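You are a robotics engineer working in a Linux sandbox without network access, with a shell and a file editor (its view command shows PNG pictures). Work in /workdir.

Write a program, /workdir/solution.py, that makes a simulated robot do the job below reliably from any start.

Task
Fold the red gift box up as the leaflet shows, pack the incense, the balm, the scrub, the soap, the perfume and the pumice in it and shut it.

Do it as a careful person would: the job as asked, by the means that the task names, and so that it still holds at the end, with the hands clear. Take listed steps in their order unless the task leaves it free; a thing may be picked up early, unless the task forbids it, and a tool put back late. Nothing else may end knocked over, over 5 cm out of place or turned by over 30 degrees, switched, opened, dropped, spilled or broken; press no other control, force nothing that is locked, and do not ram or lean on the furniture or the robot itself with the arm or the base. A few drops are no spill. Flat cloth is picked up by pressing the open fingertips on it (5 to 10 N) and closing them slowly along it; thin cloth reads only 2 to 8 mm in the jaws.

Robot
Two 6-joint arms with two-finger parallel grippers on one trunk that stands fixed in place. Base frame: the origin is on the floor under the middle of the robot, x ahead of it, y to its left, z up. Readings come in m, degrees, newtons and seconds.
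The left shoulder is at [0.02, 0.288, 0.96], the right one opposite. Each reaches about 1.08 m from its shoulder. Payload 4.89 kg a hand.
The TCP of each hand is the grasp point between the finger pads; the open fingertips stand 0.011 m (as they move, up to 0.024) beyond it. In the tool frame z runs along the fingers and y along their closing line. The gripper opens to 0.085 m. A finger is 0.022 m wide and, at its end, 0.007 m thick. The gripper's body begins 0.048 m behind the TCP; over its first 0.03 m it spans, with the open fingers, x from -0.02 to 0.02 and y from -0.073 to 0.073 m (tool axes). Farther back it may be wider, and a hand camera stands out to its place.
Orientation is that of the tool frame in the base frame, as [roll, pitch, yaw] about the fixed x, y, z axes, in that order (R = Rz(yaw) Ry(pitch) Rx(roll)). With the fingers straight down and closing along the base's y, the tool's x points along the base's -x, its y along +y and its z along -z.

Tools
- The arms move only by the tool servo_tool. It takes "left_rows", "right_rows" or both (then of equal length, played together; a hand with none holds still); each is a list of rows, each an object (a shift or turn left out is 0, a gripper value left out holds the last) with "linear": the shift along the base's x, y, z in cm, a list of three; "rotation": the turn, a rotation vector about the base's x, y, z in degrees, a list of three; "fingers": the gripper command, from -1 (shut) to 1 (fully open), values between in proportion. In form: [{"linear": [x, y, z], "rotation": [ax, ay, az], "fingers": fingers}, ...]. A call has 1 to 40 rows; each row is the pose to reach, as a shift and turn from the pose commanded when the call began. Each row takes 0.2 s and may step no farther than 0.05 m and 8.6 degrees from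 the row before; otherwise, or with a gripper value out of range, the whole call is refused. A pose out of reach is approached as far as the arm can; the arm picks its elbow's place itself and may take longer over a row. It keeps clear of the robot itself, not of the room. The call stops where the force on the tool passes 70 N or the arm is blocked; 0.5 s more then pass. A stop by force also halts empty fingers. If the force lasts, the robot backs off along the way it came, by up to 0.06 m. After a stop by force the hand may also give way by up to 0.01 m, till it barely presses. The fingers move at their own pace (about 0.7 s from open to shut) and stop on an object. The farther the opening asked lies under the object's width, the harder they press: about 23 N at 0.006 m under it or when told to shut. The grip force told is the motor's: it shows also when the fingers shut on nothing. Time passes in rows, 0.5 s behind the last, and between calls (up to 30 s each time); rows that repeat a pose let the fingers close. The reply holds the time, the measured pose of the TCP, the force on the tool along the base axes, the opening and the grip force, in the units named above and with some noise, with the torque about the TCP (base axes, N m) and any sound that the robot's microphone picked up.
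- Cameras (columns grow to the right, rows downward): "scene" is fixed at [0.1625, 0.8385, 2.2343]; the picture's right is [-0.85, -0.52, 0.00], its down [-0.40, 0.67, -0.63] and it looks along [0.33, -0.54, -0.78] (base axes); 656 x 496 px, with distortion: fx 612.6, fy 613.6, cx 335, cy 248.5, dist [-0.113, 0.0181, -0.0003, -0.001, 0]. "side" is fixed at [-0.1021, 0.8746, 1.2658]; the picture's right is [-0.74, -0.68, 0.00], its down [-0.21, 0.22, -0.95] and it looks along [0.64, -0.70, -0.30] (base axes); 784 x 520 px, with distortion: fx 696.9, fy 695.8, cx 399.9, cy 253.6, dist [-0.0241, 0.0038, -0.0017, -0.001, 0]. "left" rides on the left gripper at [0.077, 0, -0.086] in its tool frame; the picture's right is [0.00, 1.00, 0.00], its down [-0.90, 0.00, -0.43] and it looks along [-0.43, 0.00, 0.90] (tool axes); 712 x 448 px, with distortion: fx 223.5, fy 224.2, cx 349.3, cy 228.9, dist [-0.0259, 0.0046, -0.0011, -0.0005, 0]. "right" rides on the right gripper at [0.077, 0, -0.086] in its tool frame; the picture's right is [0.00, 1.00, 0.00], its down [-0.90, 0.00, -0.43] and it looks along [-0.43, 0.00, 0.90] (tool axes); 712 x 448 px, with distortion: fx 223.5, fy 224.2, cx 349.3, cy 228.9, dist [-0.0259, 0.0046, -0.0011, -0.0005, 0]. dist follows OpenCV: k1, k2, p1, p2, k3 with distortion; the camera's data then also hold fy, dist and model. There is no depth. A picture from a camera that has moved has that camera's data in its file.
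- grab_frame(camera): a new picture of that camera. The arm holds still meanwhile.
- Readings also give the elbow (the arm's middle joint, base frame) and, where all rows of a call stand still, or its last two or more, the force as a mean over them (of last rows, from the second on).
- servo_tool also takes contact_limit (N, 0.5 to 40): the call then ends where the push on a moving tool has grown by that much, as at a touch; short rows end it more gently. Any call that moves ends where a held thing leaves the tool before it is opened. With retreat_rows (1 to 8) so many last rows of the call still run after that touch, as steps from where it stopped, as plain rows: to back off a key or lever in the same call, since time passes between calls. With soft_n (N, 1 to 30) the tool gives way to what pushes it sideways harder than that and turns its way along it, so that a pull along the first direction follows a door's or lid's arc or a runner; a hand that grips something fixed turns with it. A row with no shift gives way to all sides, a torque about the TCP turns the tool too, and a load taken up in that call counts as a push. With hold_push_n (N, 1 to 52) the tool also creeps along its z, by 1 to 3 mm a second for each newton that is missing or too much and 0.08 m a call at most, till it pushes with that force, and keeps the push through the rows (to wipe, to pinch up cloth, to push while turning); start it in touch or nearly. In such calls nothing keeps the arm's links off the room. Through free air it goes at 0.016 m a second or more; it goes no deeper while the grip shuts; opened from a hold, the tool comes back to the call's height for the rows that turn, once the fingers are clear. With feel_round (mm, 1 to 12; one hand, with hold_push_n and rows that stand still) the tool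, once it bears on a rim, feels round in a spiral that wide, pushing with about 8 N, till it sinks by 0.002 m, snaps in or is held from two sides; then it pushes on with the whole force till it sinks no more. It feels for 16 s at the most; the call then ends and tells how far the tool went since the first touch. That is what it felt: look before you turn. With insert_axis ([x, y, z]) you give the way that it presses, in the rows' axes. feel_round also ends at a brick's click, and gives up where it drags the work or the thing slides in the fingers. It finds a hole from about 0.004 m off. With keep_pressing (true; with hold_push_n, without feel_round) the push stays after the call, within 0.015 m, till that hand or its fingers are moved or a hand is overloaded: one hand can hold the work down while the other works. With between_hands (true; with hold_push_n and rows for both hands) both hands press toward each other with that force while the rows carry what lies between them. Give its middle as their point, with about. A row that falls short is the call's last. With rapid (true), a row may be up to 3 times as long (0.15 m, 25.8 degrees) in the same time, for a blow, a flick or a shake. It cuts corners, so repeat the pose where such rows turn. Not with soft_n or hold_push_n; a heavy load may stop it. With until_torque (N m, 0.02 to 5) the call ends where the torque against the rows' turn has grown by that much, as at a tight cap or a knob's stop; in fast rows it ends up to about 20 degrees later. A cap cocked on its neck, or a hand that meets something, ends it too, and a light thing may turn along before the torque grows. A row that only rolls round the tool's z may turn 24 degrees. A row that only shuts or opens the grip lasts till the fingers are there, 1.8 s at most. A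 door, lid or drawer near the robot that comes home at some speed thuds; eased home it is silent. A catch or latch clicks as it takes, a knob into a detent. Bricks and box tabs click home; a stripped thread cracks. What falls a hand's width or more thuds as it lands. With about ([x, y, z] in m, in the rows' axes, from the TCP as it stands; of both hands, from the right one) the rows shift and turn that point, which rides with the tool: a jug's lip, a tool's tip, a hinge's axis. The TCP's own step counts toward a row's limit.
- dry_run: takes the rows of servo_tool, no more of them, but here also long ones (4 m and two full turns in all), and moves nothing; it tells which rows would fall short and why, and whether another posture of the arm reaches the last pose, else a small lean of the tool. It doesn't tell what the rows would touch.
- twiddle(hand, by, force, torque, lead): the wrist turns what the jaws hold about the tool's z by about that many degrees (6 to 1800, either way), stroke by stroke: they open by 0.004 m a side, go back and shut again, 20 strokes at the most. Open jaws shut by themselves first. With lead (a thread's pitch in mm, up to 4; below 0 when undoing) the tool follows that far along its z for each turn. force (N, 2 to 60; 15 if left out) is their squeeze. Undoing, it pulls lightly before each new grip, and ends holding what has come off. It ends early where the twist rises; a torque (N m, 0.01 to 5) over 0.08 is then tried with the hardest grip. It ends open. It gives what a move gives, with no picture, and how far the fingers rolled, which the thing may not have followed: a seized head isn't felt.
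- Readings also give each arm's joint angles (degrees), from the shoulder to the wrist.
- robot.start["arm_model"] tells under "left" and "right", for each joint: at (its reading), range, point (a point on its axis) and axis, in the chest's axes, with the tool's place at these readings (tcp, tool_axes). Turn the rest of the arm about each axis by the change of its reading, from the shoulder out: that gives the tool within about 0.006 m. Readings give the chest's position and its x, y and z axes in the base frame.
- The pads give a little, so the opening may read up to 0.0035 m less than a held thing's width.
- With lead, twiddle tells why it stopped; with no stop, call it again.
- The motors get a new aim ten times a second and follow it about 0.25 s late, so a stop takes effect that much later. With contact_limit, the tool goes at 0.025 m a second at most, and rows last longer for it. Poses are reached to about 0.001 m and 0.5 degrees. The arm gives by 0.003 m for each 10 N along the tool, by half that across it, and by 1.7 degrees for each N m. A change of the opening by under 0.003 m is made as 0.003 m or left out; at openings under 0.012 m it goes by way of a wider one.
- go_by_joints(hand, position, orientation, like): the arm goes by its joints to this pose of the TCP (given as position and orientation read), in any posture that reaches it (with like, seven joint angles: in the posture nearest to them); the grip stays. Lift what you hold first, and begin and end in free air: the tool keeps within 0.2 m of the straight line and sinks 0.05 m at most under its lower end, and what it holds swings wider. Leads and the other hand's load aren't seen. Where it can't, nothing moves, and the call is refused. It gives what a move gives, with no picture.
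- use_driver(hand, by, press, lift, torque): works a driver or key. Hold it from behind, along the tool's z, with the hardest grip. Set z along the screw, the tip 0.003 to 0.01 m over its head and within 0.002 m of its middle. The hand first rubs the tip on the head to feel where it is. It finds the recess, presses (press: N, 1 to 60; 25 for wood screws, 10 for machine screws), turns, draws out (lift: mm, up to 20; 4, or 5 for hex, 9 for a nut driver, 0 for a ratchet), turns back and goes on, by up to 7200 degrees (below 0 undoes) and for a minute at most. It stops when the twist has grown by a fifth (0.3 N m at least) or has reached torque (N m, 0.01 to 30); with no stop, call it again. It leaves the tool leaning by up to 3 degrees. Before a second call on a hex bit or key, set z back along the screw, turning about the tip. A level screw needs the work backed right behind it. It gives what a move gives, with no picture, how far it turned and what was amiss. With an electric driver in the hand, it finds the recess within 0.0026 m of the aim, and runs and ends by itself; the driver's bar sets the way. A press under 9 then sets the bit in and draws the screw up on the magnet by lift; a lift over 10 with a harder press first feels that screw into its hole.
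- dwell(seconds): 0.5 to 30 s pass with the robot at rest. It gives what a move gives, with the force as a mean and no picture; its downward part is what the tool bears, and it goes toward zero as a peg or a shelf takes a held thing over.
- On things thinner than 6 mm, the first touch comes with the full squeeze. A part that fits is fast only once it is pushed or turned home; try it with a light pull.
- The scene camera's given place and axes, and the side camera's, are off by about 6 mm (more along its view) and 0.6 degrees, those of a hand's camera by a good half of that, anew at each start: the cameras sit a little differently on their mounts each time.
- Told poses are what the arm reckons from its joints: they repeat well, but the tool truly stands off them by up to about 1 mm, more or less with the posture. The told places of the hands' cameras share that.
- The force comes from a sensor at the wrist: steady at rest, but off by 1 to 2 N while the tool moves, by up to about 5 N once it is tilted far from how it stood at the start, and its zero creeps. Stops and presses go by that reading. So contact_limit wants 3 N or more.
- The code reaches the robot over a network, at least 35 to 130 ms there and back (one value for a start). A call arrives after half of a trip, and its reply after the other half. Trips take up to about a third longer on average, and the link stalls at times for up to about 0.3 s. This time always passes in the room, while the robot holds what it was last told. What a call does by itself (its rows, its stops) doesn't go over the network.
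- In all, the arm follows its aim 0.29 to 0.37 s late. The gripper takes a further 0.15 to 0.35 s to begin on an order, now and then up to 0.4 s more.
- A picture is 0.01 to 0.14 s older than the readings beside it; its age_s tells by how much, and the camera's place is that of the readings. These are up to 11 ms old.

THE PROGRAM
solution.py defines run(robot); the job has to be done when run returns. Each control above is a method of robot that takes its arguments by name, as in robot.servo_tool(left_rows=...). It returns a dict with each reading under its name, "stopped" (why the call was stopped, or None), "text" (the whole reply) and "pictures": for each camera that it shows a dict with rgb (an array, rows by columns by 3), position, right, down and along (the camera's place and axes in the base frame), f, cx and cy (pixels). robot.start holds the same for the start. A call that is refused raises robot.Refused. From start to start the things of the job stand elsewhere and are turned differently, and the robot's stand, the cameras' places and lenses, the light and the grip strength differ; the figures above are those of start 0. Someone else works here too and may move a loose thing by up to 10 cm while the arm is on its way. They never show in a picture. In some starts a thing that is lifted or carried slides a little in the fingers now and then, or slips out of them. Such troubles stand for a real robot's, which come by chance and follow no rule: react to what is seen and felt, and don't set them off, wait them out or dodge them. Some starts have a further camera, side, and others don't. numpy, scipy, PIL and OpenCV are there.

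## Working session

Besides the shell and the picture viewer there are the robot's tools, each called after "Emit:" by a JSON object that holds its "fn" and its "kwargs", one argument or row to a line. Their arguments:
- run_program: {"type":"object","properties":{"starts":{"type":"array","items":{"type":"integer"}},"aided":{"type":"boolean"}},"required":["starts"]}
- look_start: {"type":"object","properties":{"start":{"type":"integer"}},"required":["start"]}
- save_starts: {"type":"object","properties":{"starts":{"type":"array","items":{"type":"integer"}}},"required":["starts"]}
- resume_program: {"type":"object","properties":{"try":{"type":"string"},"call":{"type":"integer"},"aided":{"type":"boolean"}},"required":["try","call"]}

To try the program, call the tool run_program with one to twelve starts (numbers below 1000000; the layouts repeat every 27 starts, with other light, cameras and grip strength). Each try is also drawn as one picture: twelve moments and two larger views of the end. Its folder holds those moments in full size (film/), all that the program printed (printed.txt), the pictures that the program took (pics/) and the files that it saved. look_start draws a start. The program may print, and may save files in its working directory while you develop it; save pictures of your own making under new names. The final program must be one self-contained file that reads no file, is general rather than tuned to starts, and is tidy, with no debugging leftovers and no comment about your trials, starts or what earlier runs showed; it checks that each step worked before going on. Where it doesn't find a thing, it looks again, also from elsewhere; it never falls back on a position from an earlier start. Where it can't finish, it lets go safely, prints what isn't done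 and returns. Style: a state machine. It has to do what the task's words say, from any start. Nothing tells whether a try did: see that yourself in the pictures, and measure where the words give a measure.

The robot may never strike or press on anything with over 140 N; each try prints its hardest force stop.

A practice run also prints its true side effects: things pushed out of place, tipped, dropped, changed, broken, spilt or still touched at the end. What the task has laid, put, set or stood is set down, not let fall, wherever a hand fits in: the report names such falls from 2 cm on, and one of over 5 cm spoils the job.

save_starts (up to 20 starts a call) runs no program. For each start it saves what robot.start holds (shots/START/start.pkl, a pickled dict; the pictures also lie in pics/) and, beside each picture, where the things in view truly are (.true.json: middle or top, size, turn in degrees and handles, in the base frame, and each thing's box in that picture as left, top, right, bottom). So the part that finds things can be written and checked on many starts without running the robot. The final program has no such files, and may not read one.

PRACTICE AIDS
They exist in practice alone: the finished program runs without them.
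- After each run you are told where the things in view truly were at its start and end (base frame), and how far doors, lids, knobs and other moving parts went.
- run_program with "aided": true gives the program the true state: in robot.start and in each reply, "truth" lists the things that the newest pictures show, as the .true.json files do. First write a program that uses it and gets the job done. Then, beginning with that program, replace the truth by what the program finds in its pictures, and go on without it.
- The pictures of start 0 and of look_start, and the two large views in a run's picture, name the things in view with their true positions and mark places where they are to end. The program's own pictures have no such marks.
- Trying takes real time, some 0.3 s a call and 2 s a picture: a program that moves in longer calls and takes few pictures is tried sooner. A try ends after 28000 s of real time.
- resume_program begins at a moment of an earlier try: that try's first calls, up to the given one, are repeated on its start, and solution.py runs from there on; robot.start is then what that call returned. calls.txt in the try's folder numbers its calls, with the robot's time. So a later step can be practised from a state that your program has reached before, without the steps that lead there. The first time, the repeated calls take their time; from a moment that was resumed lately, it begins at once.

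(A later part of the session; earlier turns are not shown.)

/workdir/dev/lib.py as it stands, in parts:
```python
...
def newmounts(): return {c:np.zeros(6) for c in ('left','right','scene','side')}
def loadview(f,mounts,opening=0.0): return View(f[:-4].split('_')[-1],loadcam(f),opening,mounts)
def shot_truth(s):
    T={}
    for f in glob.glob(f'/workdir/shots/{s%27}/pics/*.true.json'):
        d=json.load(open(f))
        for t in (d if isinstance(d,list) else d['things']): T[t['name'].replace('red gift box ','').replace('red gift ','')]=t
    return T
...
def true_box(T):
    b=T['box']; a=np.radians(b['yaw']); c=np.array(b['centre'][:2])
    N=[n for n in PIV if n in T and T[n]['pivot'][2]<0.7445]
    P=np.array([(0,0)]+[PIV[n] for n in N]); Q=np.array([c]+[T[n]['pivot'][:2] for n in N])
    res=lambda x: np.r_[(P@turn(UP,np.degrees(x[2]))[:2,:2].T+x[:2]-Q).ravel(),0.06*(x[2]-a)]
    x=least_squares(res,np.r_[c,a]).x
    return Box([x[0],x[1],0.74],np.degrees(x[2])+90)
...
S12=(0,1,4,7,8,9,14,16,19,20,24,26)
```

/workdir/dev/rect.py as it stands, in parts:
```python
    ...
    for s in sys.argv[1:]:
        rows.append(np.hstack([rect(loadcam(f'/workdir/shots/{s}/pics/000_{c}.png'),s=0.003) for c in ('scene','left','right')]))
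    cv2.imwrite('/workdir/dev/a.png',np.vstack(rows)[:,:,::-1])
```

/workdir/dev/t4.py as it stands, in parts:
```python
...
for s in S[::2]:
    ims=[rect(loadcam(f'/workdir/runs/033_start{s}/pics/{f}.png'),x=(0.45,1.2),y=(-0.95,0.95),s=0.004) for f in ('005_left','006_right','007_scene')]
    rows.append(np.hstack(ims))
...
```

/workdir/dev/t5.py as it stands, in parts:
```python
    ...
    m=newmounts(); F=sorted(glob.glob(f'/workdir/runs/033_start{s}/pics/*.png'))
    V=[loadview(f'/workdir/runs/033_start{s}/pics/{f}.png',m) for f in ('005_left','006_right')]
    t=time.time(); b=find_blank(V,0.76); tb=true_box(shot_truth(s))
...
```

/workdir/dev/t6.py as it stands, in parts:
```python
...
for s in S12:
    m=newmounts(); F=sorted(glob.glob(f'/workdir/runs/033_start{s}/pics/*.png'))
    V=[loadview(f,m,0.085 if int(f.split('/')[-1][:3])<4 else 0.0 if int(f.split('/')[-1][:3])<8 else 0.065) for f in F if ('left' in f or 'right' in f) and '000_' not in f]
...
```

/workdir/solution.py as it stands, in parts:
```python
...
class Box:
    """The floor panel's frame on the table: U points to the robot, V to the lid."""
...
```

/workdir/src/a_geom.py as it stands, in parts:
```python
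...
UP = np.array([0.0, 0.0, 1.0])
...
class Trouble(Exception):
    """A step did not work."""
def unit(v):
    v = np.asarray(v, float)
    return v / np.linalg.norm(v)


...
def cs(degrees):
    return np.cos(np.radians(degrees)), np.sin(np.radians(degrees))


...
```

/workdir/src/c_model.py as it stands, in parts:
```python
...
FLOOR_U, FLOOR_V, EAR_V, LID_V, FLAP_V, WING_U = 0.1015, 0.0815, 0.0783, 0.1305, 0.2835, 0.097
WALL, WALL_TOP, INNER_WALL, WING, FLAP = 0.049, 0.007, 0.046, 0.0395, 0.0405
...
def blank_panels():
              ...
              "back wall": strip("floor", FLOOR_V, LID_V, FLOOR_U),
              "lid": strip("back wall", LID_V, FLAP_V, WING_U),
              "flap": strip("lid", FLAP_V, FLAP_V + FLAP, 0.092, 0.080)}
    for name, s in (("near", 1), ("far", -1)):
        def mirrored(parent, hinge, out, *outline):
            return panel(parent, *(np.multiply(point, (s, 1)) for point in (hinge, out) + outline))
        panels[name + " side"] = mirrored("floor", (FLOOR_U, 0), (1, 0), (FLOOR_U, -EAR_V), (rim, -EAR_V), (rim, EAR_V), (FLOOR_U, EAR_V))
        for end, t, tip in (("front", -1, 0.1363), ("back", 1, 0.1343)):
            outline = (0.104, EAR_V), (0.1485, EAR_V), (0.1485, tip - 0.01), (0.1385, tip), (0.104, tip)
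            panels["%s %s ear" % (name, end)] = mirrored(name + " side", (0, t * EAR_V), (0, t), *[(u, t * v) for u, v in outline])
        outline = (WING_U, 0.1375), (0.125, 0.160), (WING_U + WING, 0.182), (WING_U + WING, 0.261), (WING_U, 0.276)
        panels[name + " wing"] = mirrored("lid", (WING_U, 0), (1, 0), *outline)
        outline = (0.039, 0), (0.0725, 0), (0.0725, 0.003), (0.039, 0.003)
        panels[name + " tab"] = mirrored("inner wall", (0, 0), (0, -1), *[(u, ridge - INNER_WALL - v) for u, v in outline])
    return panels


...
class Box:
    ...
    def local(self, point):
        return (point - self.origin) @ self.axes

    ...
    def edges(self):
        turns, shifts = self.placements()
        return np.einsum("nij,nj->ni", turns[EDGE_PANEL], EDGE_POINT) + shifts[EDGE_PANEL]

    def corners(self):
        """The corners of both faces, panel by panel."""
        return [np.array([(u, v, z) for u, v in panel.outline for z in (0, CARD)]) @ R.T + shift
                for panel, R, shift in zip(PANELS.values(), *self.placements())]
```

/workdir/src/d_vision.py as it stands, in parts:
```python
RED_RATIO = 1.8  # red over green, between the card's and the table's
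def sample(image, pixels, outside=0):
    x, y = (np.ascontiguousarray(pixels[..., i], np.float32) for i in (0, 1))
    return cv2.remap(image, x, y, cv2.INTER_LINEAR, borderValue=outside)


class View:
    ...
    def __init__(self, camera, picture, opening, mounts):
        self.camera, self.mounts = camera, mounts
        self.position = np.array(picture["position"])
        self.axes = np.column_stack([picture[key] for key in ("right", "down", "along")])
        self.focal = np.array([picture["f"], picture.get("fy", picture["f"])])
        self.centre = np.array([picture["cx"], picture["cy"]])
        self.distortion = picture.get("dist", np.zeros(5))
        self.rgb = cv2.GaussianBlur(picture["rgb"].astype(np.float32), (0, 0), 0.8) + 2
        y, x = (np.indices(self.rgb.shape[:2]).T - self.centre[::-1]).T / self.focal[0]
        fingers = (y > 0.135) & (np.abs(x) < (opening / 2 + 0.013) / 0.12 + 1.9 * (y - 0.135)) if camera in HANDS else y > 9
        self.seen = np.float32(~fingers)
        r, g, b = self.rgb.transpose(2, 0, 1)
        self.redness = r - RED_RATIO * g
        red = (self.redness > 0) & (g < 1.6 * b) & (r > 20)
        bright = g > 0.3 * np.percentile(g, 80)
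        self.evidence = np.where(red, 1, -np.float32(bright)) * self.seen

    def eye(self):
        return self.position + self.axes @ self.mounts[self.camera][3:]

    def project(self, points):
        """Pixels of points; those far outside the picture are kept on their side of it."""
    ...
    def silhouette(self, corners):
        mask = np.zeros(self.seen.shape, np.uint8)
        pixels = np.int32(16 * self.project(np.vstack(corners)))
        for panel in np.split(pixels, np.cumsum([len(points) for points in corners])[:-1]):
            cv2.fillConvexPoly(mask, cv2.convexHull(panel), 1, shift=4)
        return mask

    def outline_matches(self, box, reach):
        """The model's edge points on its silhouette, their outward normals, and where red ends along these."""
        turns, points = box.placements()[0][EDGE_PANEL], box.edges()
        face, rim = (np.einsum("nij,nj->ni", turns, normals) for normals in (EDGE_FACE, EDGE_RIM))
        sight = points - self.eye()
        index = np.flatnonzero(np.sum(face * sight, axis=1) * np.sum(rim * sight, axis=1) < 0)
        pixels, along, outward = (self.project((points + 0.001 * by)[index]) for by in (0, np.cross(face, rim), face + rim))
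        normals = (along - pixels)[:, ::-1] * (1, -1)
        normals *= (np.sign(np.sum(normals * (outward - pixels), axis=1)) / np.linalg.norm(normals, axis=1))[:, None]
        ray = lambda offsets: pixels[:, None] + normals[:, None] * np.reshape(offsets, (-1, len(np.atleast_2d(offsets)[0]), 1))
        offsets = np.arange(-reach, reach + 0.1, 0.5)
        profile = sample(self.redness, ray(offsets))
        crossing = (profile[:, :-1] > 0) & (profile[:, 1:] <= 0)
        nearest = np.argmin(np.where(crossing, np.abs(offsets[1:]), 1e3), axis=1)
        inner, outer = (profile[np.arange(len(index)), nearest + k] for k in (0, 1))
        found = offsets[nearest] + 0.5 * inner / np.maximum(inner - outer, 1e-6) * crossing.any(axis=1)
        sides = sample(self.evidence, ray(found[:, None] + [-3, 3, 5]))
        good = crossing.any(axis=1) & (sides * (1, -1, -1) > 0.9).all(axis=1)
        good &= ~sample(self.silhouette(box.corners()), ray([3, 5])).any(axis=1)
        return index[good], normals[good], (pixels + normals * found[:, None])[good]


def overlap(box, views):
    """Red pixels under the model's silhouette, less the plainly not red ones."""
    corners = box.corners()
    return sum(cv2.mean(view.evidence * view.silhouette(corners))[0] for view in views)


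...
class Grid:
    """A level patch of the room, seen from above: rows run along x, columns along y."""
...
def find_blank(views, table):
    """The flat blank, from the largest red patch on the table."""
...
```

View /workdir/dev/a.png

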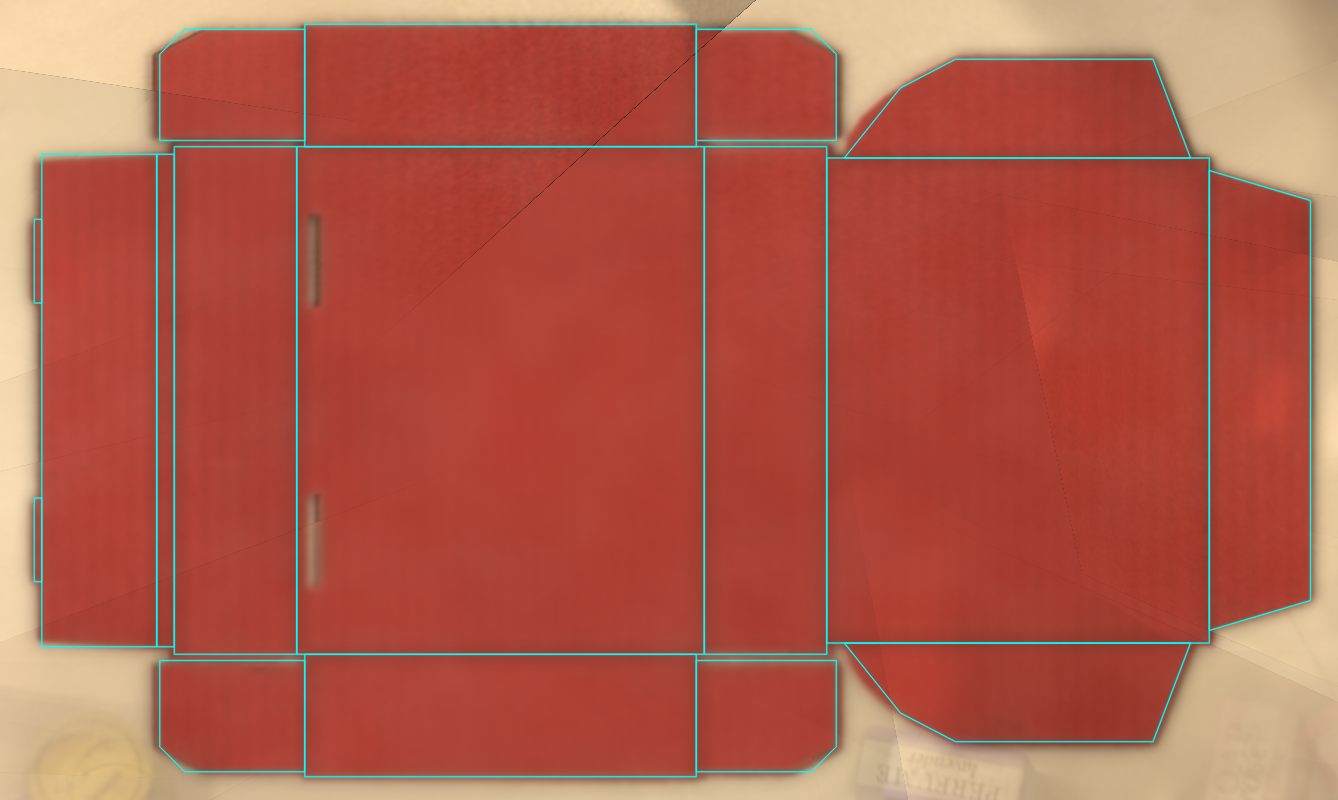

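```bash
cd /workdir && python3 - <<'E'
import re
p='src/d_vision.py'; s=open(p).read()
a=s.index('        ray = lambda offsets'); b=s.index('def overlap')
s=s[:a]+'''        ray = lambda start, offsets: start[:, None] + normals[:, None] * np.array(offsets)[:, None]
        offsets = np.arange(-reach, reach + 0.1, 0.5)
        red = sample(self.evidence, ray(pixels, offsets)) > 0.3
        ends = red[:, :-1] & ~red[:, 1:]
        end = pixels + normals * offsets[1:][np.argmin(np.where(ends, np.abs(offsets[1:]), 1e3), axis=1)][:, None]
        good = ends.any(axis=1) & (sample(self.evidence, ray(end, [-3, 4, 6])) * (1, -1, -1) > 0.9).all(axis=1)
        good &= ~sample(self.silhouette(box.corners()), ray(pixels, [3, 5])).any(axis=1)
        green = sample(self.rgb[..., 1], ray(end, np.arange(-3.25, 4.5, 0.5)))
        dark = np.clip((green[:, -1:] - green) / np.maximum(green[:, -1:] - green[:, :1], 1), 0, 1)
        found = end + normals * (0.5 * dark.sum(axis=1, keepdims=True) - 3.5)
        return index[good], normals[good], found[good]


'''+s[b:]
s=s.replace('''        self.redness = r - RED_RATIO * g
        red = (self.redness > 0) &''','''        red = (r > RED_RATIO * g) &''')
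s+='''

class Table:
    """The table top: its height, its front edge's x and its two ends' y."""

    def __init__(self, views, box):
        self.z = box.origin[2]
        grid = Grid((0.4, -1.0), (1.0, 1.0), 0.002)
        x, y = grid.xy[:, 0, 0], grid.xy[0, :, 1]
        plans = [np.where(sample(view.seen * (view.evidence < 0.5), grid.pixels(view, self.z))[..., None] > 0.99,
                          np.log(sample(view.rgb, grid.pixels(view, self.z)) + 1), np.nan) for view in views]
        inside = x < box.origin[0] - 0.05
        self.edge = self.first_step([plan[inside][::-1, np.abs(y) < 0.45] for plan in plans], x[inside][::-1], 0.045)
        self.ends = []
        for sign in (-1, 1):
            outer = np.flatnonzero(sign * y > 0.4)[::sign]
            self.ends.append(self.first_step([plan[x > self.edge + 0.01][:, outer].swapaxes(0, 1) for plan in plans], y[outer], 0.06))

    @staticmethod
    def first_step(plans, places, least):
        """Where, going through the rows, the colour first changes along nearly a whole row."""
        change = np.concatenate([plan[6:] - plan[:-6] for plan in plans], axis=1)
        strength = np.zeros(len(change))
        for i, row in enumerate(change):
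            row = row[np.isfinite(row[:, 0])]
            if len(row) > 80:
                strength[i] = np.percentile(np.linalg.norm(row, axis=1), 30)
        first = np.flatnonzero(strength > least)
        if not len(first):
            raise Trouble("the table's edge is not in sight")
        near = slice(first[0], first[0] + 8)
        return np.average(places[3:-3][near], weights=strength[near] ** 3)


Kind = namedtuple("Kind", "length width height hue")  # hue: log red/green and log blue/green against the table's
KINDS = {"incense": Kind(0.045, 0.045, 0.022, None),
         "balm": Kind(0.045, 0.045, 0.022, (-0.36, -0.07)),
         "scrub": Kind(0.045, 0.045, 0.022, (0.04, -0.62)),
         "soap": Kind(0.052, 0.036, 0.020, (0.36, 0.14)),
         "perfume": Kind(0.058, 0.028, 0.022, (0.16, 0.55)),
         "pumice": Kind(0.050, 0.034, 0.019, (-0.04, 0.11))}
Item = namedtuple("Item", "name p yaw score")  # p: the middle of its underside; yaw: of its length


def is_tin(name):
    return KINDS[name].length == KINDS[name].width


class Colours:
    """Which pixels of a view have an item's colour, a label's, or that of the bare table or the card."""

    def __init__(self, view, table, box):
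        self.view = view
        log = np.log(view.rgb)
        hue = log[..., [0, 2]] - log[..., 1:2]
        top = Grid((table.edge, table.ends[0]), (table.edge + 0.4, table.ends[1]), 0.004).pixels(view, table.z)
        plain = sample(hue, top)[sample(view.evidence, top) < -0.99]
        hue -= np.median(plain, axis=0) if len(plain) else 0
        near = np.float32((np.abs(hue).max(axis=2) < 0.07) & (view.evidence < 0))[..., None]
        hue -= cv2.blur(hue * near, (101, 101)) / (cv2.blur(near, (101, 101))[..., None] + 0.02)
        around = cv2.morphologyEx(cv2.medianBlur(np.uint8(view.rgb[..., 0].clip(0, 255)), 5), cv2.MORPH_CLOSE, np.ones((91, 91)))
        dark = view.rgb[..., 0] < 0.5 * around
        card = (view.evidence > 0) & (cv2.dilate(view.silhouette(box.corners()), np.ones((15, 15))) > 0)
        self.masks = {"incense": dark & (np.abs(hue).max(axis=2) < 0.25)}
        for name, kind in list(KINDS.items())[1:]:
            size = np.linalg.norm(kind.hue)
            toward, aside = hue @ unit(kind.hue), np.abs(hue @ unit(kind.hue)[::-1].dot(np.diag([1, -1])))
            self.masks[name] = (toward > 0.5 * size) & (toward < 2 * size + 0.05) & (aside < 0.05 + 0.35 * toward)
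        self.masks["scrub"] &= hue[..., 0] < 0.16
        self.masks["table"] = (np.abs(hue).max(axis=2) < 0.12) & ~self.masks["pumice"] & ~(dark & (view.rgb[..., 0] < 0.4 * around))
        self.masks["bare"] = self.masks["table"] | card

    def plan(self, name, grid, z):
        """A mask laid on a level; NaN where the camera doesn't see."""
        pixels = grid.pixels(self.view, z)
        return np.where(sample(self.view.seen, pixels) > 0.99, sample(np.float32(self.masks[name]), pixels), np.nan)

    def match(self, name, grid, z, yaws):
        """How well the item's top and the bare ground around it match, for each yaw and cell."""
        kind = KINDS[name]
        body, label = (np.nan_to_num(self.plan(mask, grid, z + kind.height)) for mask in (name, "pumice"))
        bare = np.nan_to_num(np.fmax(self.plan("bare", grid, z), self.plan("bare", grid, z + kind.height)), nan=0.5)
        half = int(0.045 / grid.cell)
        x, y = np.mgrid[-half:half + 1, -half:half + 1] * grid.cell

        def mean(image, depth):
            kernel = np.float32(np.clip(depth / grid.cell + 0.5, 0, 1))
            return cv2.filter2D(image, -1, kernel / kernel.sum(), borderType=cv2.BORDER_CONSTANT).clip(0, 1)

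        scores = []
        for c, s in map(cs, yaws):
            along, across = np.abs(x * c + y * s), np.abs(y * c - x * s)
            depth = kind.width / 2 - np.hypot(x, y) if is_tin(name) else np.minimum(kind.length / 2 - along, kind.width / 2 - across)
            score = mean(bare, np.minimum(-depth, depth + 0.008)) ** 2
            if is_tin(name):
                score *= mean(body, depth)
            else:
                score *= mean(np.maximum(body, label), depth) * np.sqrt(mean(body, np.minimum(depth, across - 0.3 * kind.width)))
            scores.append(score)
        return np.array(scores)

    def find(self, name, low, high, z):
        """The best match for an item between two corners."""
        yaws, cell = np.arange(0, 180, 12), 0.002
        for _ in range(2):
            grid, yaws = Grid(np.subtract(low, 0.045), np.add(high, 0.045), cell), [0] if is_tin(name) else yaws
            scores = self.match(name, grid, z, yaws) * ((grid.xy > low) & (grid.xy < high)).all(axis=2)
            k, i, j = np.unravel_index(np.argmax(scores), scores.shape)
            item = Item(name, np.r_[grid.xy[i, j], z], yaws[k], scores.max())
            low, high, yaws, cell = item.p[:2] - 0.004, item.p[:2] + 0.004, item.yaw + np.arange(-9, 10, 1.5), 0.0007
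        return item
'''
open(p,'w').write(s)
p='src/c_model.py'; s=open(p).read()
s=s.replace('(0.1485, tip - 0.01), (0.1385, tip)','(0.1485, tip - 0.016), (0.1385, tip)').replace('(WING_U, 0.1375), (0.125, 0.160), (WING_U + WING, 0.182)','(WING_U, 0.1365), (0.111, 0.1445), (0.125, 0.159), (WING_U + WING, 0.182)')
open(p,'w').write(s)
E
cat > dev/t7.py <<'E'
from lib import *
for s in S12:
    m=newmounts(); F=sorted(glob.glob(f'/workdir/runs/033_start{s}/pics/*.png')); T=shot_truth(s)
    V=[loadview(f'/workdir/runs/033_start{s}/pics/{f}.png',m) for f in ('005_left','006_right','007_scene')]
    t=time.time(); b=find_blank(V[:2],0.76); tab=Table(V[:2],b); tab.z=0.74
    print(s,'table %.3f %.3f %.3f'%(tab.edge,*tab.ends),end=' | ')
    C=[Colours(v,tab,b) for v in V]
    for k,n in enumerate(KINDS):
        out=''
        for c in C:
            it=c.find(n,(tab.edge,tab.ends[0]),(1.15,tab.ends[1]),0.74); e=np.linalg.norm(it.p[:2]-T[n]['centre'][:2])
            out+='%2d%s '%(it.score*100,'!' if e>0.025 else ' ')
        c=Colours(loadview(F[-6+k],m,0.065),tab,b); p=np.array(T[n]['centre'][:2])
        it=c.find(n,p-0.11,p+0.11,0.74); e=1000*(it.p[:2]-p)
        print('%s[%2d %3.0f %3.0f%s]'%(out,it.score*100,*e,'' if is_tin(n) else ' %3.0f'%((it.yaw-T[n]['yaw']+90)%180-90)),end=' ')
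    print(round(time.time()-t,1))
E
cd dev; python3 t7.py
```

```text
0 table 0.635 -0.655 0.554 | 89  98! 43! [91   0   2] 88  90  85  [90   0   3] 63  75  58  [86   2   3] 100! 100! 100! [82  13 112  74] 45! 47  26! [75   3   0   0] 74! 78  71  [85   2   0   0] 6.2
1 table 0.630 -0.548 0.655 | 97  91! 98  [89   2   5] 82  72  90  [85   3   6] 34  62  74  [72   2   5] 100! 100! 100! [98  17 110 -78] 42! 23  49! [61  -2  -2   0] 49  84  45! [93  -1  -0   0] 6.1
4 table 0.640 -0.602 0.605 | 93  99! 34! [93   6   1] 90  49  90  [89   6   2] 66  76  73  [85   6   2] 100! 100! 100! [96  16  82 -82]  0! 54  27! [67   4  -2   1] 83  81  71! [78   2  -2   1] 6.0
7 table 0.580 -0.435 0.494 | 66  92  92  [92  -1  -5] 89  88  91  [94  -1  -4] 64  68  71  [87   0  -5] 100! 99! 100! [75   0  -1   0]  0!  0!  0! [ 0 -204 -204  -4] 42! 81  79  [78  -0  -2   0] 5.2
8 table 0.583 -0.654 0.549 | 84  99! 93  [88   2  -0] 89  87  90  [93   2   1] 59  72  74  [84   2   1] 100! 100! 100! [79  -1  -2   0]  0! 38  60! [70  -0  -2   0] 86  88  80! [93  -0  -3  -0] 6.1
9 table 0.577 -0.649 0.550 | 85  99! 94  [90  -0  -2] 89  87  91  [90   0  -2] 63  75  74  [81   0  -2] 100! 100! 100! [71  -0   1   0]  0! 45  55  [62  -0   0   1] 75  89  85  [87   0   1   0] 6.4
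14 table 0.577 -0.649 0.553 | 92  99! 93  [87   2  -2] 83  91  90  [89   3  -0] 61  78  82  [77   2  -1] 100! 100! 100! [95  16 112 -55]  0! 48  44! [59  -4   0   0] 83  41! 73! [90  -5   0   0] 6.3
16 table 0.581 -0.607 0.602 | 40  99! 92  [92  -2  -1] 90  87  91  [92  -1  -1] 68  72  75  [89  -1  -0] 100! 100! 100! [94  18 112  86] 44!  3! 55! [65  -4  -3   0] 40! 85  81! [65  -2  -2   1] 6.0
19 table 0.767 -0.601 0.599 | 94  99! 96  [92  -4   1]  0!  0!  0! [89  -3   1] 68  78  56  [90  -2   1] 100! 100! 100! [97  18 103 -56] 57! 38  38  [73  -2   2   1] 78! 31! 36! [88  -2   2   0] 5.2
20 table 0.632 -0.648 0.553 | 92  90! 96  [92  -1  -1] 87  86  92  [94   0  -0] 67  82  77  [86   0  -0] 99! 100! 91! [91 -68 112  35]  0! 56  50! [76  -2   2  -1] 81  43! 52! [77  -4  -1   1] 5.8
24 table 0.584 -0.648 0.549 | 91  99! 94  [91  -1  -2] 86  91  92  [92  -1  -0] 54  84  71  [80   0  -0] 100! 100! 100! [74   2   0   1]  7! 55   3! [76   2  -2   1] 81  87  87! [87   1  -0   0] 6.1
26 table 0.577 -0.598 0.595 | 92  76! 96  [90  -2   0] 32  85  90  [93  -2   0] 64  72  69  [84  -2   1] 100! 100! 100! [53   1   2   0] 42  37  34  [50  -0   3   0] 92  90  82  [77   0   2   1] 6.3
```

```bash
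cd /workdir && cat > dev/t8.py <<'E'
from lib import *
COL={'table':(90,90,90),'incense':(255,255,255),'balm':(0,255,0),'scrub':(0,255,255),'soap':(180,100,255),'perfume':(255,0,150),'pumice':(255,200,0)}
def paint(c):
    im=np.zeros(c.view.rgb.shape,np.uint8); im[c.masks['bare']]=(0,0,110)
    for n,col in COL.items(): im[c.masks[n]]=col
    return im
if __name__=='__main__':
  rows=[]
  for s in map(int,sys.argv[1:]):
    m=newmounts(); F=sorted(glob.glob(f'/workdir/runs/033_start{s}/pics/*.png')); T=shot_truth(s)
    V=[loadview(f'/workdir/runs/033_start{s}/pics/{f}.png',m) for f in ('005_left','006_right')]
    b=find_blank(V[:2],0.76); tab=Table(V[:2],b); tab.z=0.74
    C=[Colours(v,tab,b) for v in V]+[Colours(loadview(f,m,0.065),tab,b) for f in F[-3:]]
    rows.append(np.hstack([paint(c)[20:300,100:620] for c in C[:2]]+[paint(c)[20:300,210:490] for c in C[2:]]))
  cv2.imwrite('a.png',np.vstack(rows))
E
cd dev; python3 t8.py 1 4 16 26
```

```text
(no output)
```

View /workdir/dev/a.png

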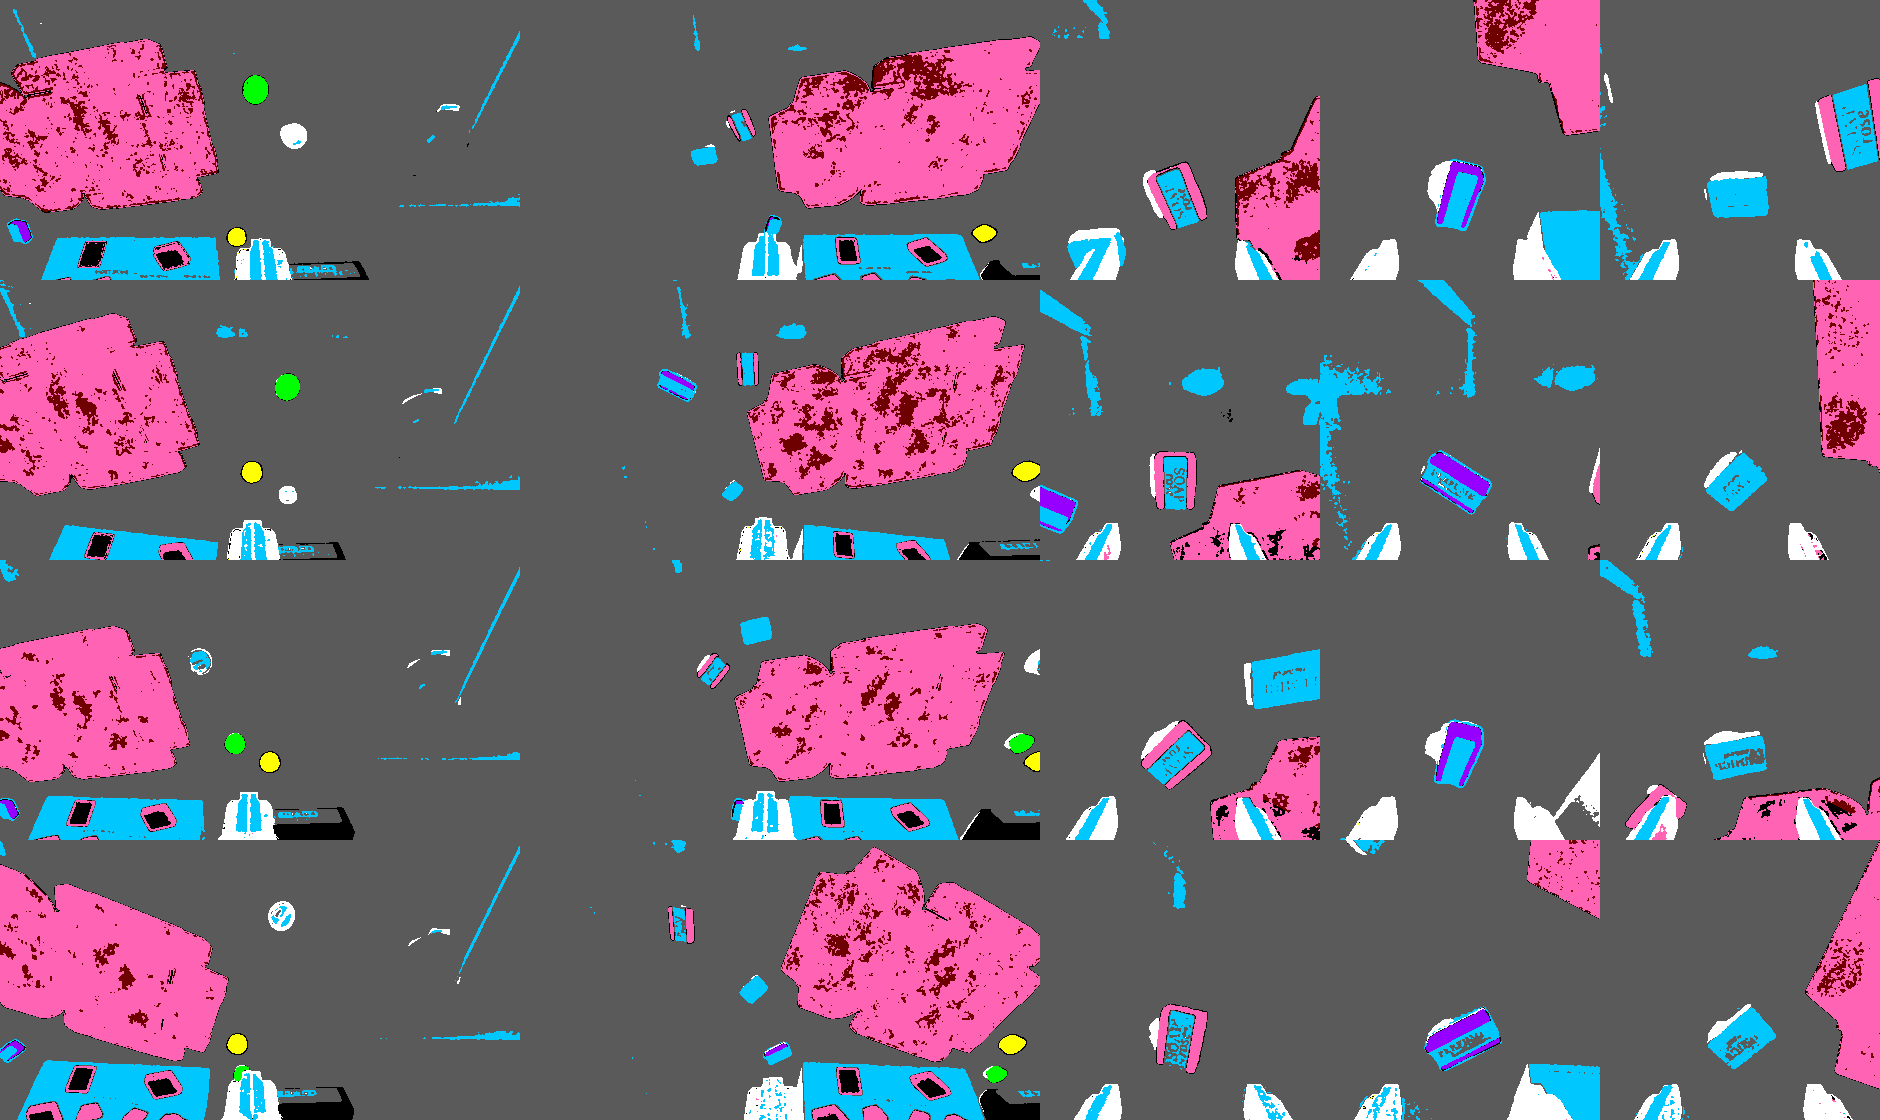

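```bash
cd /workdir && cat > dev/t9.py <<'E'
from lib import *
import collections
D=collections.defaultdict(list)
for s in S12:
    m=newmounts(); F=sorted(glob.glob(f'/workdir/runs/033_start{s}/pics/*.png')); T=shot_truth(s)
    V=[loadview(f'/workdir/runs/033_start{s}/pics/{f}.png',m) for f in ('005_left','006_right')]
    b=find_blank(V[:2],0.76); tab=Table(V[:2],b); tab.z=0.74; tab.edge=0.64;tab.ends=[-.53,.55]
    for k,n in enumerate(KINDS):
        v=loadview(F[-6+k],m,0.065); c=Colours(v,tab,b); p=np.array(T[n]['centre'][:2]); K=KINDS[n]
        it=c.find(n,p-0.012,p+0.012,0.74); cc,ss=cs(T[n]['yaw']); L=np.array([cc,ss,0]); W=np.array([-ss,cc,0])
        def hue(pts):
            h=np.log(sample(v.rgb,v.project(np.array(pts))[None]))[0]; return np.median(np.c_[h[:,0]-h[:,1],h[:,2]-h[:,1],h[:,0]],axis=0)
        ref=hue([it.p+0.042*np.r_[cs(a),0] for a in range(0,360,10)]); top=it.p+K.height*UP
        D[n+' stripe'].append(hue([top+L*a+W*sg*(K.width/2-0.003) for a in np.linspace(-.012,.012,9) for sg in (1,-1)])-ref)
        D[n+' mid'].append(hue([top+L*a+W*w for a in np.linspace(-.018,.018,19) for w in (-.005,0,.005)])-ref)
        D['card'].append(np.r_[np.median(np.log(v.rgb[v.evidence>0.5])@np.array([[1,0,1],[-1,-1,0],[0,1,0]]),axis=0)]-ref)
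for k,v in D.items(): print(k,np.percentile(v,[0,50,100],axis=0).T.round(2).tolist())
E
cd dev; python3 t9.py
```

```text
incense stripe [[0.02, 0.04, 0.06], [-0.07, -0.03, 0.02], [-1.07, -0.86, -0.6]]
incense mid [[0.02, 0.05, 0.07], [-0.07, -0.02, 0.05], [-1.32, -1.2, -1.09]]
card [[0.76, 0.82, 0.87], [-0.0, 0.04, 0.1], [-0.47, -0.11, 0.23]]
balm stripe [[-0.33, -0.32, -0.29], [-0.09, -0.07, -0.04], [-0.7, -0.57, -0.42]]
balm mid [[-0.38, -0.37, -0.35], [-0.1, -0.08, -0.05], [-0.84, -0.72, -0.49]]
scrub stripe [[0.03, 0.04, 0.05], [-0.58, -0.51, -0.47], [-0.18, -0.04, 0.11]]
scrub mid [[0.04, 0.05, 0.06], [-0.68, -0.66, -0.6], [-0.18, -0.01, 0.15]]
soap stripe [[0.28, 0.29, 0.31], [0.14, 0.16, 0.18], [-0.24, 0.01, 0.21]]
soap mid [[-0.05, -0.04, -0.03], [0.06, 0.07, 0.09], [-0.32, -0.08, 0.07]]
perfume stripe [[0.07, 0.07, 0.08], [0.39, 0.45, 0.47], [-0.52, -0.28, -0.06]]
perfume mid [[-0.04, -0.03, -0.02], [0.05, 0.07, 0.09], [-0.23, -0.01, 0.27]]
pumice stripe [[-0.07, -0.06, -0.05], [0.1, 0.11, 0.12], [-0.4, -0.22, -0.09]]
pumice mid [[-0.05, -0.04, -0.03], [0.06, 0.08, 0.1], [-0.04, 0.11, 0.32]]
```

```bash
cd /workdir && python3 - <<'E'
p='src/d_vision.py'; s=open(p).read()
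s=s.replace('(-0.36, -0.07)','(-0.35, -0.07)').replace('(0.04, -0.62)','(0.04, -0.56)').replace('(0.36, 0.14)','(0.29, 0.16)').replace('(0.16, 0.55)','(0.07, 0.44)').replace('(-0.04, 0.11)','(-0.05, 0.09)')
a=s.index('        self.masks = {"incense"'); b=s.index('    def plan(')
s=s[:a]+'''        self.masks = {"incense": dark & (np.abs(hue).max(axis=2) < 0.25)}
        for name, kind in list(KINDS.items())[1:]:
            size, (a, b) = np.linalg.norm(kind.hue), unit(kind.hue)
            toward, aside = hue @ (a, b), np.abs(hue @ (-b, a))
            self.masks[name] = (toward > 0.5 * size) & (toward < 1.8 * size + 0.05) & (aside < 0.05 + 0.2 * toward)
        self.masks["table"] = (np.abs(hue).max(axis=2) < 0.15) & ~self.masks["pumice"]
        self.masks["bare"] = self.masks["table"] | card
        self.dark = dark

'''+s[b:]
a=s.index('    def plan('); b=s.index('        half = int(0.045')
s=s[:a]+'''    def plan(self, mask, grid, z):
        """A mask laid on a level; NaN where the camera doesn't see."""
        pixels = grid.pixels(self.view, z)
        return np.where(sample(self.view.seen, pixels) > 0.99, sample(np.float32(mask), pixels), np.nan)

    def match(self, name, grid, z, yaws):
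        """How well the item's top and the bare ground around it match, for each yaw and cell."""
        kind, masks = KINDS[name], self.masks
        body, top = (np.nan_to_num(self.plan(mask, grid, z + kind.height)) for mask in (masks[name], masks[name] | masks["pumice"]))
        lettering = np.ones((int(0.0025 / grid.cell) * 2 + 1,) * 2)
        body, top = (cv2.morphologyEx(plan, cv2.MORPH_CLOSE, lettering) for plan in (body, top))
        ground = masks["bare"] & ~self.dark if name == "incense" else masks["bare"]
        bare = np.nan_to_num(np.fmax(self.plan(ground, grid, z), self.plan(ground, grid, z + kind.height)), nan=0.5)
'''+s[b:]
s=s.replace('mean(np.maximum(body, label), depth)','mean(top, depth)')
a=s.index('    @staticmethod\n    def first_step'); b=s.index('Kind = namedtuple')
s=s[:a]+'''    @staticmethod
    def first_step(plans, places, least):
        """Where, going through the rows, the colour first changes along nearly a whole row."""
        change = np.linalg.norm(np.concatenate([plan[6:] - plan[:-6] for plan in plans], axis=1), axis=2)
        strength = np.array([np.nanpercentile(row, 20) if np.isfinite(row).sum() > 120 else 0 for row in change])
        DEBUG.append((places[3:-3],strength))
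        first = np.flatnonzero(strength > least)
        if not len(first):
            raise Trouble("the table's edge is not in sight")
        near = slice(first[0], first[0] + 8)
        return np.average(places[3:-3][near], weights=strength[near] ** 3)

DEBUG=[]
'''+s[b:]
s=s.replace('''sample(view.seen * (view.evidence < 0.5), grid''','''sample(view.seen * (cv2.dilate(view.evidence, np.ones((9, 9))) < 0.5), grid''')
open(p,'w').write(s)
E
cat > dev/t10.py <<'E'
from lib import *
for s in S12:
    m=newmounts()
    V=[loadview(f'/workdir/runs/033_start{s}/pics/{f}.png',m) for f in ('005_left','006_right')]
    b=find_blank(V[:2],0.76); DEBUG.clear(); tab=Table(V[:2],b)
    print(s,'table %.3f %.3f %.3f'%(tab.edge,*tab.ends),end=' | ')
    for pl,st in DEBUG:
        pk=[(round(float(pl[i]),3),round(float(st[i]),3)) for i in range(len(st)) if st[i]>0.018 and st[i]==st[max(0,i-6):i+7].max()]
        print(pk[:3],end=' | ')
    print()
E
cd dev; python3 t10.py; python3 t7.py
```

```text
0 table 0.635 -0.655 0.555 | [(0.638, 0.197), (0.576, 0.225)] | [(-0.654, 0.964)] | [(0.554, 0.463), (0.718, 0.046)] | 
1 table 0.630 -0.549 0.655 | [(0.71, 0.02), (0.632, 0.15), (0.576, 0.06)] | [(-0.548, 0.606), (-0.572, 0.318)] | [(0.654, 0.284), (0.736, 0.028), (0.752, 0.049)] | 
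4 table 0.640 -0.602 0.605 | [(0.642, 0.258), (0.582, 0.281)] | [(-0.602, 0.99), (-0.622, 0.326)] | [(0.408, 0.019), (0.604, 0.466), (0.644, 0.025)] | 
7 table 0.580 -0.709 0.495 | [(0.582, 0.208), (0.556, 0.119)] | [(-0.544, 0.021), (-0.71, 0.833), (-0.764, 0.041)] | [(0.494, 0.393), (0.532, 0.022), (0.57, 0.019)] | 
8 table 0.583 -0.654 0.549 | [(0.586, 0.25), (0.558, 0.261), (0.542, 0.021)] | [(-0.654, 0.928)] | [(0.548, 0.492), (0.716, 0.036), (0.742, 0.026)] | 
9 table 0.578 -0.649 0.550 | [(0.58, 0.193), (0.554, 0.106)] | [(-0.648, 0.978)] | [(0.55, 0.472), (0.598, 0.018), (0.624, 0.024)] | 
14 table 0.577 -0.649 0.553 | [(0.576, 0.198), (0.556, 0.142)] | [(-0.648, 0.916)] | [(0.554, 0.458), (0.722, 0.033), (0.744, 0.02)] | 
16 table 0.581 -0.607 0.601 | [(0.582, 0.192), (0.558, 0.251)] | [(-0.608, 0.963), (-0.628, 0.346)] | [(0.6, 0.478), (0.74, 0.043), (0.77, 0.018)] | 
19 table 0.583 -0.601 0.598 | [(0.77, 0.022), (0.586, 0.197), (0.558, 0.293)] | [(-0.6, 0.977), (-0.622, 0.333)] | [(0.596, 0.501), (0.734, 0.033), (0.762, 0.023)] | 
20 table 0.632 -0.648 0.550 | [(0.634, 0.2), (0.574, 0.073), (0.542, 0.02)] | [(-0.416, 0.022), (-0.442, 0.018), (-0.464, 0.021)] | [(0.55, 0.342), (0.58, 0.027), (0.616, 0.02)] | 
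24 table 0.584 -0.648 0.549 | [(0.67, 0.019), (0.586, 0.164), (0.558, 0.295)] | [(-0.648, 0.982)] | [(0.548, 0.466), (0.594, 0.02), (0.686, 0.018)] | 
26 table 0.578 -0.597 0.595 | [(0.58, 0.183), (0.556, 0.108)] | [(-0.598, 0.992), (-0.618, 0.356)] | [(0.594, 0.291), (0.726, 0.03)] | 
0 table 0.635 -0.655 0.555 | 91  91  36! [86   1   2] 92  93  92  [95   0   3] 77  83  72  [90   2   4] 13! 89  50! [94   2   1   0] 57! 66  40! [84   3   0   0] 78! 89  81  [94   2   0   0] 6.0
1 table 0.630 -0.549 0.655 | 75  85! 95  [83   2   5] 90  78  94  [94   3   6] 37  76  84  [78   3   5] 67  72  54  [87  -2  -1   2] 52! 41  63! [84  -2  -1   0] 61! 88  61! [95  -1  -0   0] 5.9
4 table 0.640 -0.602 0.605 | 92  90  30! [92   6   2] 93  49  92  [96   6   2] 76  84  82  [89   6   2] 31! 83  44! [87   2  -3   0]  0! 72  47! [83   4  -2  -0] 87  86  77! [87   2  -2   1] 5.8
7 table 0.580 -0.709 0.495 | 79  91  93  [90  -1  -5] 93  92  94  [95  -1  -4] 76  79  79  [91   0  -5] 15! 87  23! [90   1  -2   0] 27! 68   6! [79  -0  -2   0] 68! 90  83  [92   0  -2   0] 6.1
8 table 0.583 -0.654 0.549 | 93  79! 92  [80   2   0] 93  90  93  [95   1   1] 74  81  86  [89   2   1] 65! 75  60! [94  -1  -2   0]  0! 40  58! [75  -0  -2   0] 87  89  79! [94  -0  -3  -0] 6.2
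9 table 0.578 -0.649 0.550 | 89  80! 96  [86  -0  -1] 92  91  95  [96  -0  -2] 74  82  84  [85   0  -2] 12! 88  74  [93   0   0   0]  0! 69  72  [78  -1   0   1] 74  91  87  [95   1   0   0] 6.2
14 table 0.577 -0.649 0.553 | 89  90  93  [91   3  -2] 91  93  93  [94   2  -0] 74  86  86  [82   2  -1] 63! 84  72! [94  -4   0   0]  0! 74  49! [78  -4   0   0] 84  48! 81! [93  -5   0   0] 6.1
16 table 0.581 -0.607 0.601 | 47  84! 94  [86  -2  -1] 92  92  94  [95  -2  -0] 80  80  84  [91  -1  -1] 23! 77  60! [89  -2  -4   0] 54!  4! 68! [82  -3  -3   0] 56! 86  85! [88  -2  -2   1] 6.1
19 table 0.583 -0.601 0.598 | 91  91  94  [93  -4   1] 93   0! 89  [95  -3   1] 82  88  65  [92  -2   1] 61! 87  25! [91  -2   0   2] 68! 63  54  [85  -2   2   1] 80! 91  77  [92  -2   2   0] 6.0
20 table 0.632 -0.648 0.550 | 89  87! 95  [89  -1  -0] 92  90  95  [96   0  -0] 74  87  84  [90   0  -0] 67! 82  40! [88  -4   1   0]  0! 78  58! [87  -3   3  -1] 83! 50! 58! [81  -4  -0   1] 5.9
24 table 0.584 -0.648 0.549 | 91  91  95  [93  -1  -2] 91  93  94  [95  -2  -0] 73  88  77  [86  -0  -0] 12! 88  45! [87   2   0   1]  8! 72  11! [85   2  -2   1] 81! 89  83! [90   1  -0   0] 6.1
26 table 0.578 -0.597 0.595 | 94  77! 94  [84  -2   1] 32  89  94  [95  -3   1] 74  79  81  [89  -2   1] 13! 83  77! [84   0   2   0] 67  53  39! [77   1   3   0] 92  91  83  [94   0   2   1] 6.2
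```

```bash
cd /workdir && python3 - <<'E'
p='src/d_vision.py'; s=open(p).read()
s=s.replace("        DEBUG.append((places[3:-3],strength))\n","").replace("\nDEBUG=[]\n","\n\n")
s=s.replace(", x[inside][::-1], 0.045)",", x[inside][::-1])").replace(", y[outer], 0.06))",", y[outer]))").replace("places, least):","places):").replace("strength > least","strength > 0.08")
a=s.index('    def find(self')
s=s[:a].rstrip()+'''


def find_item(name, colours, low, high, z, taken=()):
    """The best match for an item between two corners, away from places that are taken. Steep views count most."""
    def within(grid, low, high):
        return ((grid.xy > low) & (grid.xy < high)).all(axis=2)

    grid, yaws = Grid(np.subtract(low, 0.045), np.add(high, 0.045), 0.002), [0] if is_tin(name) else np.arange(0, 180, 12)
    scores, weights = [], []
    for seen in colours:
        down = seen.view.eye()[2] - z
        steep = down ** 2 / (down ** 2 + np.sum((grid.xy - seen.view.eye()[:2]) ** 2, axis=2))
        weights.append(steep ** 2 * (cv2.erode(sample(seen.view.seen, grid.pixels(seen.view, z + 0.02)), np.ones((15, 15))) > 0.99))
        scores.append(seen.match(name, grid, z, yaws))
    votes = [weight * cv2.dilate(score.max(axis=0), np.ones((7, 7))) for weight, score in zip(weights, scores)]
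    total = sum(votes) / (sum(weights) + 0.02) * within(grid, low, high)
    for place in taken:
        total *= np.linalg.norm(grid.xy - place[:2], axis=2) > 0.027
    cell = np.unravel_index(np.argmax(total), total.shape)
    best = np.argmax([vote[cell] for vote in votes])
    near = scores[best] * within(grid, grid.xy[cell] - 0.007, grid.xy[cell] + 0.007)
    k, i, j = np.unravel_index(np.argmax(near), near.shape)
    place, yaws = grid.xy[i, j], [0] if is_tin(name) else yaws[k] + np.arange(-9, 10, 1.5)
    grid = Grid(place - 0.049, place + 0.049, 0.0007)
    near = colours[best].match(name, grid, z, yaws) * within(grid, place - 0.004, place + 0.004)
    k, i, j = np.unravel_index(np.argmax(near), near.shape)
    return Item(name, np.r_[grid.xy[i, j], z], yaws[k], total[cell])
'''
open(p,'w').write(s)
E
cat > dev/t7.py <<'E'
from lib import *
for s in S12:
    m=newmounts(); F=sorted(glob.glob(f'/workdir/runs/033_start{s}/pics/*.png')); T=shot_truth(s)
    V=[loadview(f'/workdir/runs/033_start{s}/pics/{f}.png',m) for f in ('005_left','006_right','007_scene')]
    t=time.time(); b=find_blank(V[:2],0.76); tab=Table(V[:2],b); tab.z=0.74
    print(s,end=' | ')
    C=[Colours(v,tab,b) for v in V]; taken=[]
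    for n in ('balm','scrub','soap','perfume','incense','pumice'):
        it=find_item(n,C,(tab.edge,tab.ends[0]),(1.15,tab.ends[1]),0.74,taken); e=np.linalg.norm(it.p[:2]-T[n]['centre'][:2]); taken.append(it.p)
        i2=find_item(n,C,(tab.edge,tab.ends[0]),(1.15,tab.ends[1]),0.74,taken)
        print('%s %2d/%2d e%.0f%s'%(n[:3],it.score*100,i2.score*100,1000*e,'' if is_tin(n) else ' %3.0f'%((it.yaw-T[n]['yaw']+90)%180-90)),end='  ')
    print(round(time.time()-t,1))
E
cat > dev/t11.py <<'E'
from lib import *
import pickle
L={}
for s in range(27):
    m=newmounts(); T=shot_truth(s); tb=true_box(T)
    V=[loadview(f'/workdir/shots/{s}/pics/000_{c}.png',m,0.085) for c in ('left','right')]
    try: tab=Table(V,tb)
    except Trouble as e: print(s,e); continue
    L[s]=(tab.edge,tab.ends)
    out=[]
    for yc in (-0.06,-0.03,0,0.03,0.06,0.09):
        sg=-np.sign(tb.V[1]); goal=Box([tab.edge+0.06,yc*sg,0.74],-90*sg); n=0
        for k in KINDS:
            p=np.array(T[k]['centre']); r=np.hypot(KINDS[k].length,KINDS[k].width*(not is_tin(k)))/2
            u,v,_=goal.local(p); hit=(u>-0.195-r and -0.232-r<v<0.37+r)
            for t in np.linspace(0,1,15):
                b=Box(tb.origin+t*(goal.origin-tb.origin),tb.heading+t*(goal.heading-tb.heading))
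                d=np.linalg.norm(b.edges()[:,:2]-p[:2],axis=1).min()
                if t==0: d0=d
                hit|= d<min(r+0.015,d0-0.002)
            n+=hit
        out.append(int(n))
    print(s,'edge %.3f ends %.3f %.3f'%(tab.edge,*tab.ends),tb.origin[:2],round(tb.heading),out)
pickle.dump(L,open('tables.pkl','wb'))
E
cd dev; python3 t7.py; python3 t11.py
```

```text
0 | bal 77/46 e4  scr 59/42 e4  soa 69/35 e4   2  per 51/27 e4   0  inc 58/22 e4  pum 73/34 e4  -2  10.3
1 | bal 86/24 e4  scr 77/34 e2  soa 68/30 e4   2  per 44/40 e27   4  inc 79/32 e3  pum 80/45 e4   0  10.3
4 | bal 89/31 e9  scr 74/31 e13  soa 69/26 e9   0  per 60/32 e9   1  inc 45/18 e7  pum 73/45 e5   2  10.2
7 | bal 74/51 e4  scr 57/46 e5  soa 69/41 e6   0  per 49/34 e6   0  inc 72/47 e3  pum 83/36 e5   0  11.5
8 | bal 87/32 e0  scr 73/30 e1  soa 66/40 e3  -2  per 36/22 e3   0  inc 69/35 e0  pum 79/35 e2  -0  11.1
9 | bal 89/36 e3  scr 75/32 e2  soa 79/39 e1   2  per 59/29 e2   1  inc 89/29 e3  pum 82/52 e0   0  10.9
14 | bal 87/33 e1  scr 77/29 e1  soa 74/36 e6   0  per 64/26 e6   0  inc 88/41 e2  pum 51/36 e4   2  10.8
16 | bal 80/37 e2  scr 67/37 e1  soa 68/30 e4   0  per 43/42 e47  21  inc 55/30 e3  pum 72/35 e4   1  11.2
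19 | bal 87/29 e8  scr 71/26 e1  soa 64/30 e1   2  per 55/27 e1   1  inc 81/54 e13  pum 82/34 e1   0  11.1
20 | bal 80/38 e5  scr 61/33 e3  soa 67/34 e5   2  per 65/37 e7  -1  inc 78/45 e9  pum 57/47 e14   2  10.4
24 | bal 89/26 e1  scr 74/26 e0  soa 75/36 e4  -0  per 56/26 e5   1  inc 90/31 e2  pum 81/35 e3   0  10.7
26 | bal 67/37 e16  scr 71/37 e16  soa 74/34 e2   0  per 46/34 e3   0  inc 89/34 e2  pum 82/37 e1   1  10.8
0 the table's edge is not in sight
1 the table's edge is not in sight
2 edge 0.628 ends -0.602 0.593 [0.7793 0.0067] -93 [2, 1, 1, 2, 1, 1]
3 the table's edge is not in sight
4 the table's edge is not in sight
5 edge 0.581 ends -0.695 0.497 [ 0.7718 -0.0749] -89 [2, 1, 2, 2, 2, 3]
6 edge 0.629 ends -0.541 0.655 [0.7696 0.029 ] -84 [1, 1, 1, 2, 1, 2]
7 edge 0.579 ends -0.701 0.493 [ 0.8154 -0.1791] -76 [2, 2, 3, 3, 3, 3]
8 the table's edge is not in sight
9 the table's edge is not in sight
10 the table's edge is not in sight
11 the table's edge is not in sight
12 edge 0.579 ends -0.556 0.650 [0.79  0.013] -98 [2, 2, 2, 2, 1, 1]
13 the table's edge is not in sight
14 the table's edge is not in sight
15 edge 0.576 ends -0.600 0.603 [ 0.8041 -0.0078] -110 [1, 1, 0, 0, 1, 2]
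16 the table's edge is not in sight
17 the table's edge is not in sight
18 the table's edge is not in sight
19 edge 0.582 ends -0.596 0.595 [0.827  0.0044] -104 [2, 2, 2, 0, 0, 0]
20 the table's edge is not in sight
21 edge 0.632 ends -0.547 0.650 [0.7843 0.0666] -76 [3, 2, 2, 2, 3, 2]
22 edge 0.581 ends -0.700 0.484 [ 0.7472 -0.1288] -123 [2, 3, 3, 2, 2, 2]
23 the table's edge is not in sight
24 the table's edge is not in sight
25 edge 0.628 ends -0.706 0.497 [ 0.8149 -0.0974] -117 [0, 1, 1, 1, 1, 1]
26 edge 0.579 ends -0.602 0.599 [0.7959 0.0515] -111 [2, 1, 1, 1, 1, 0]
```

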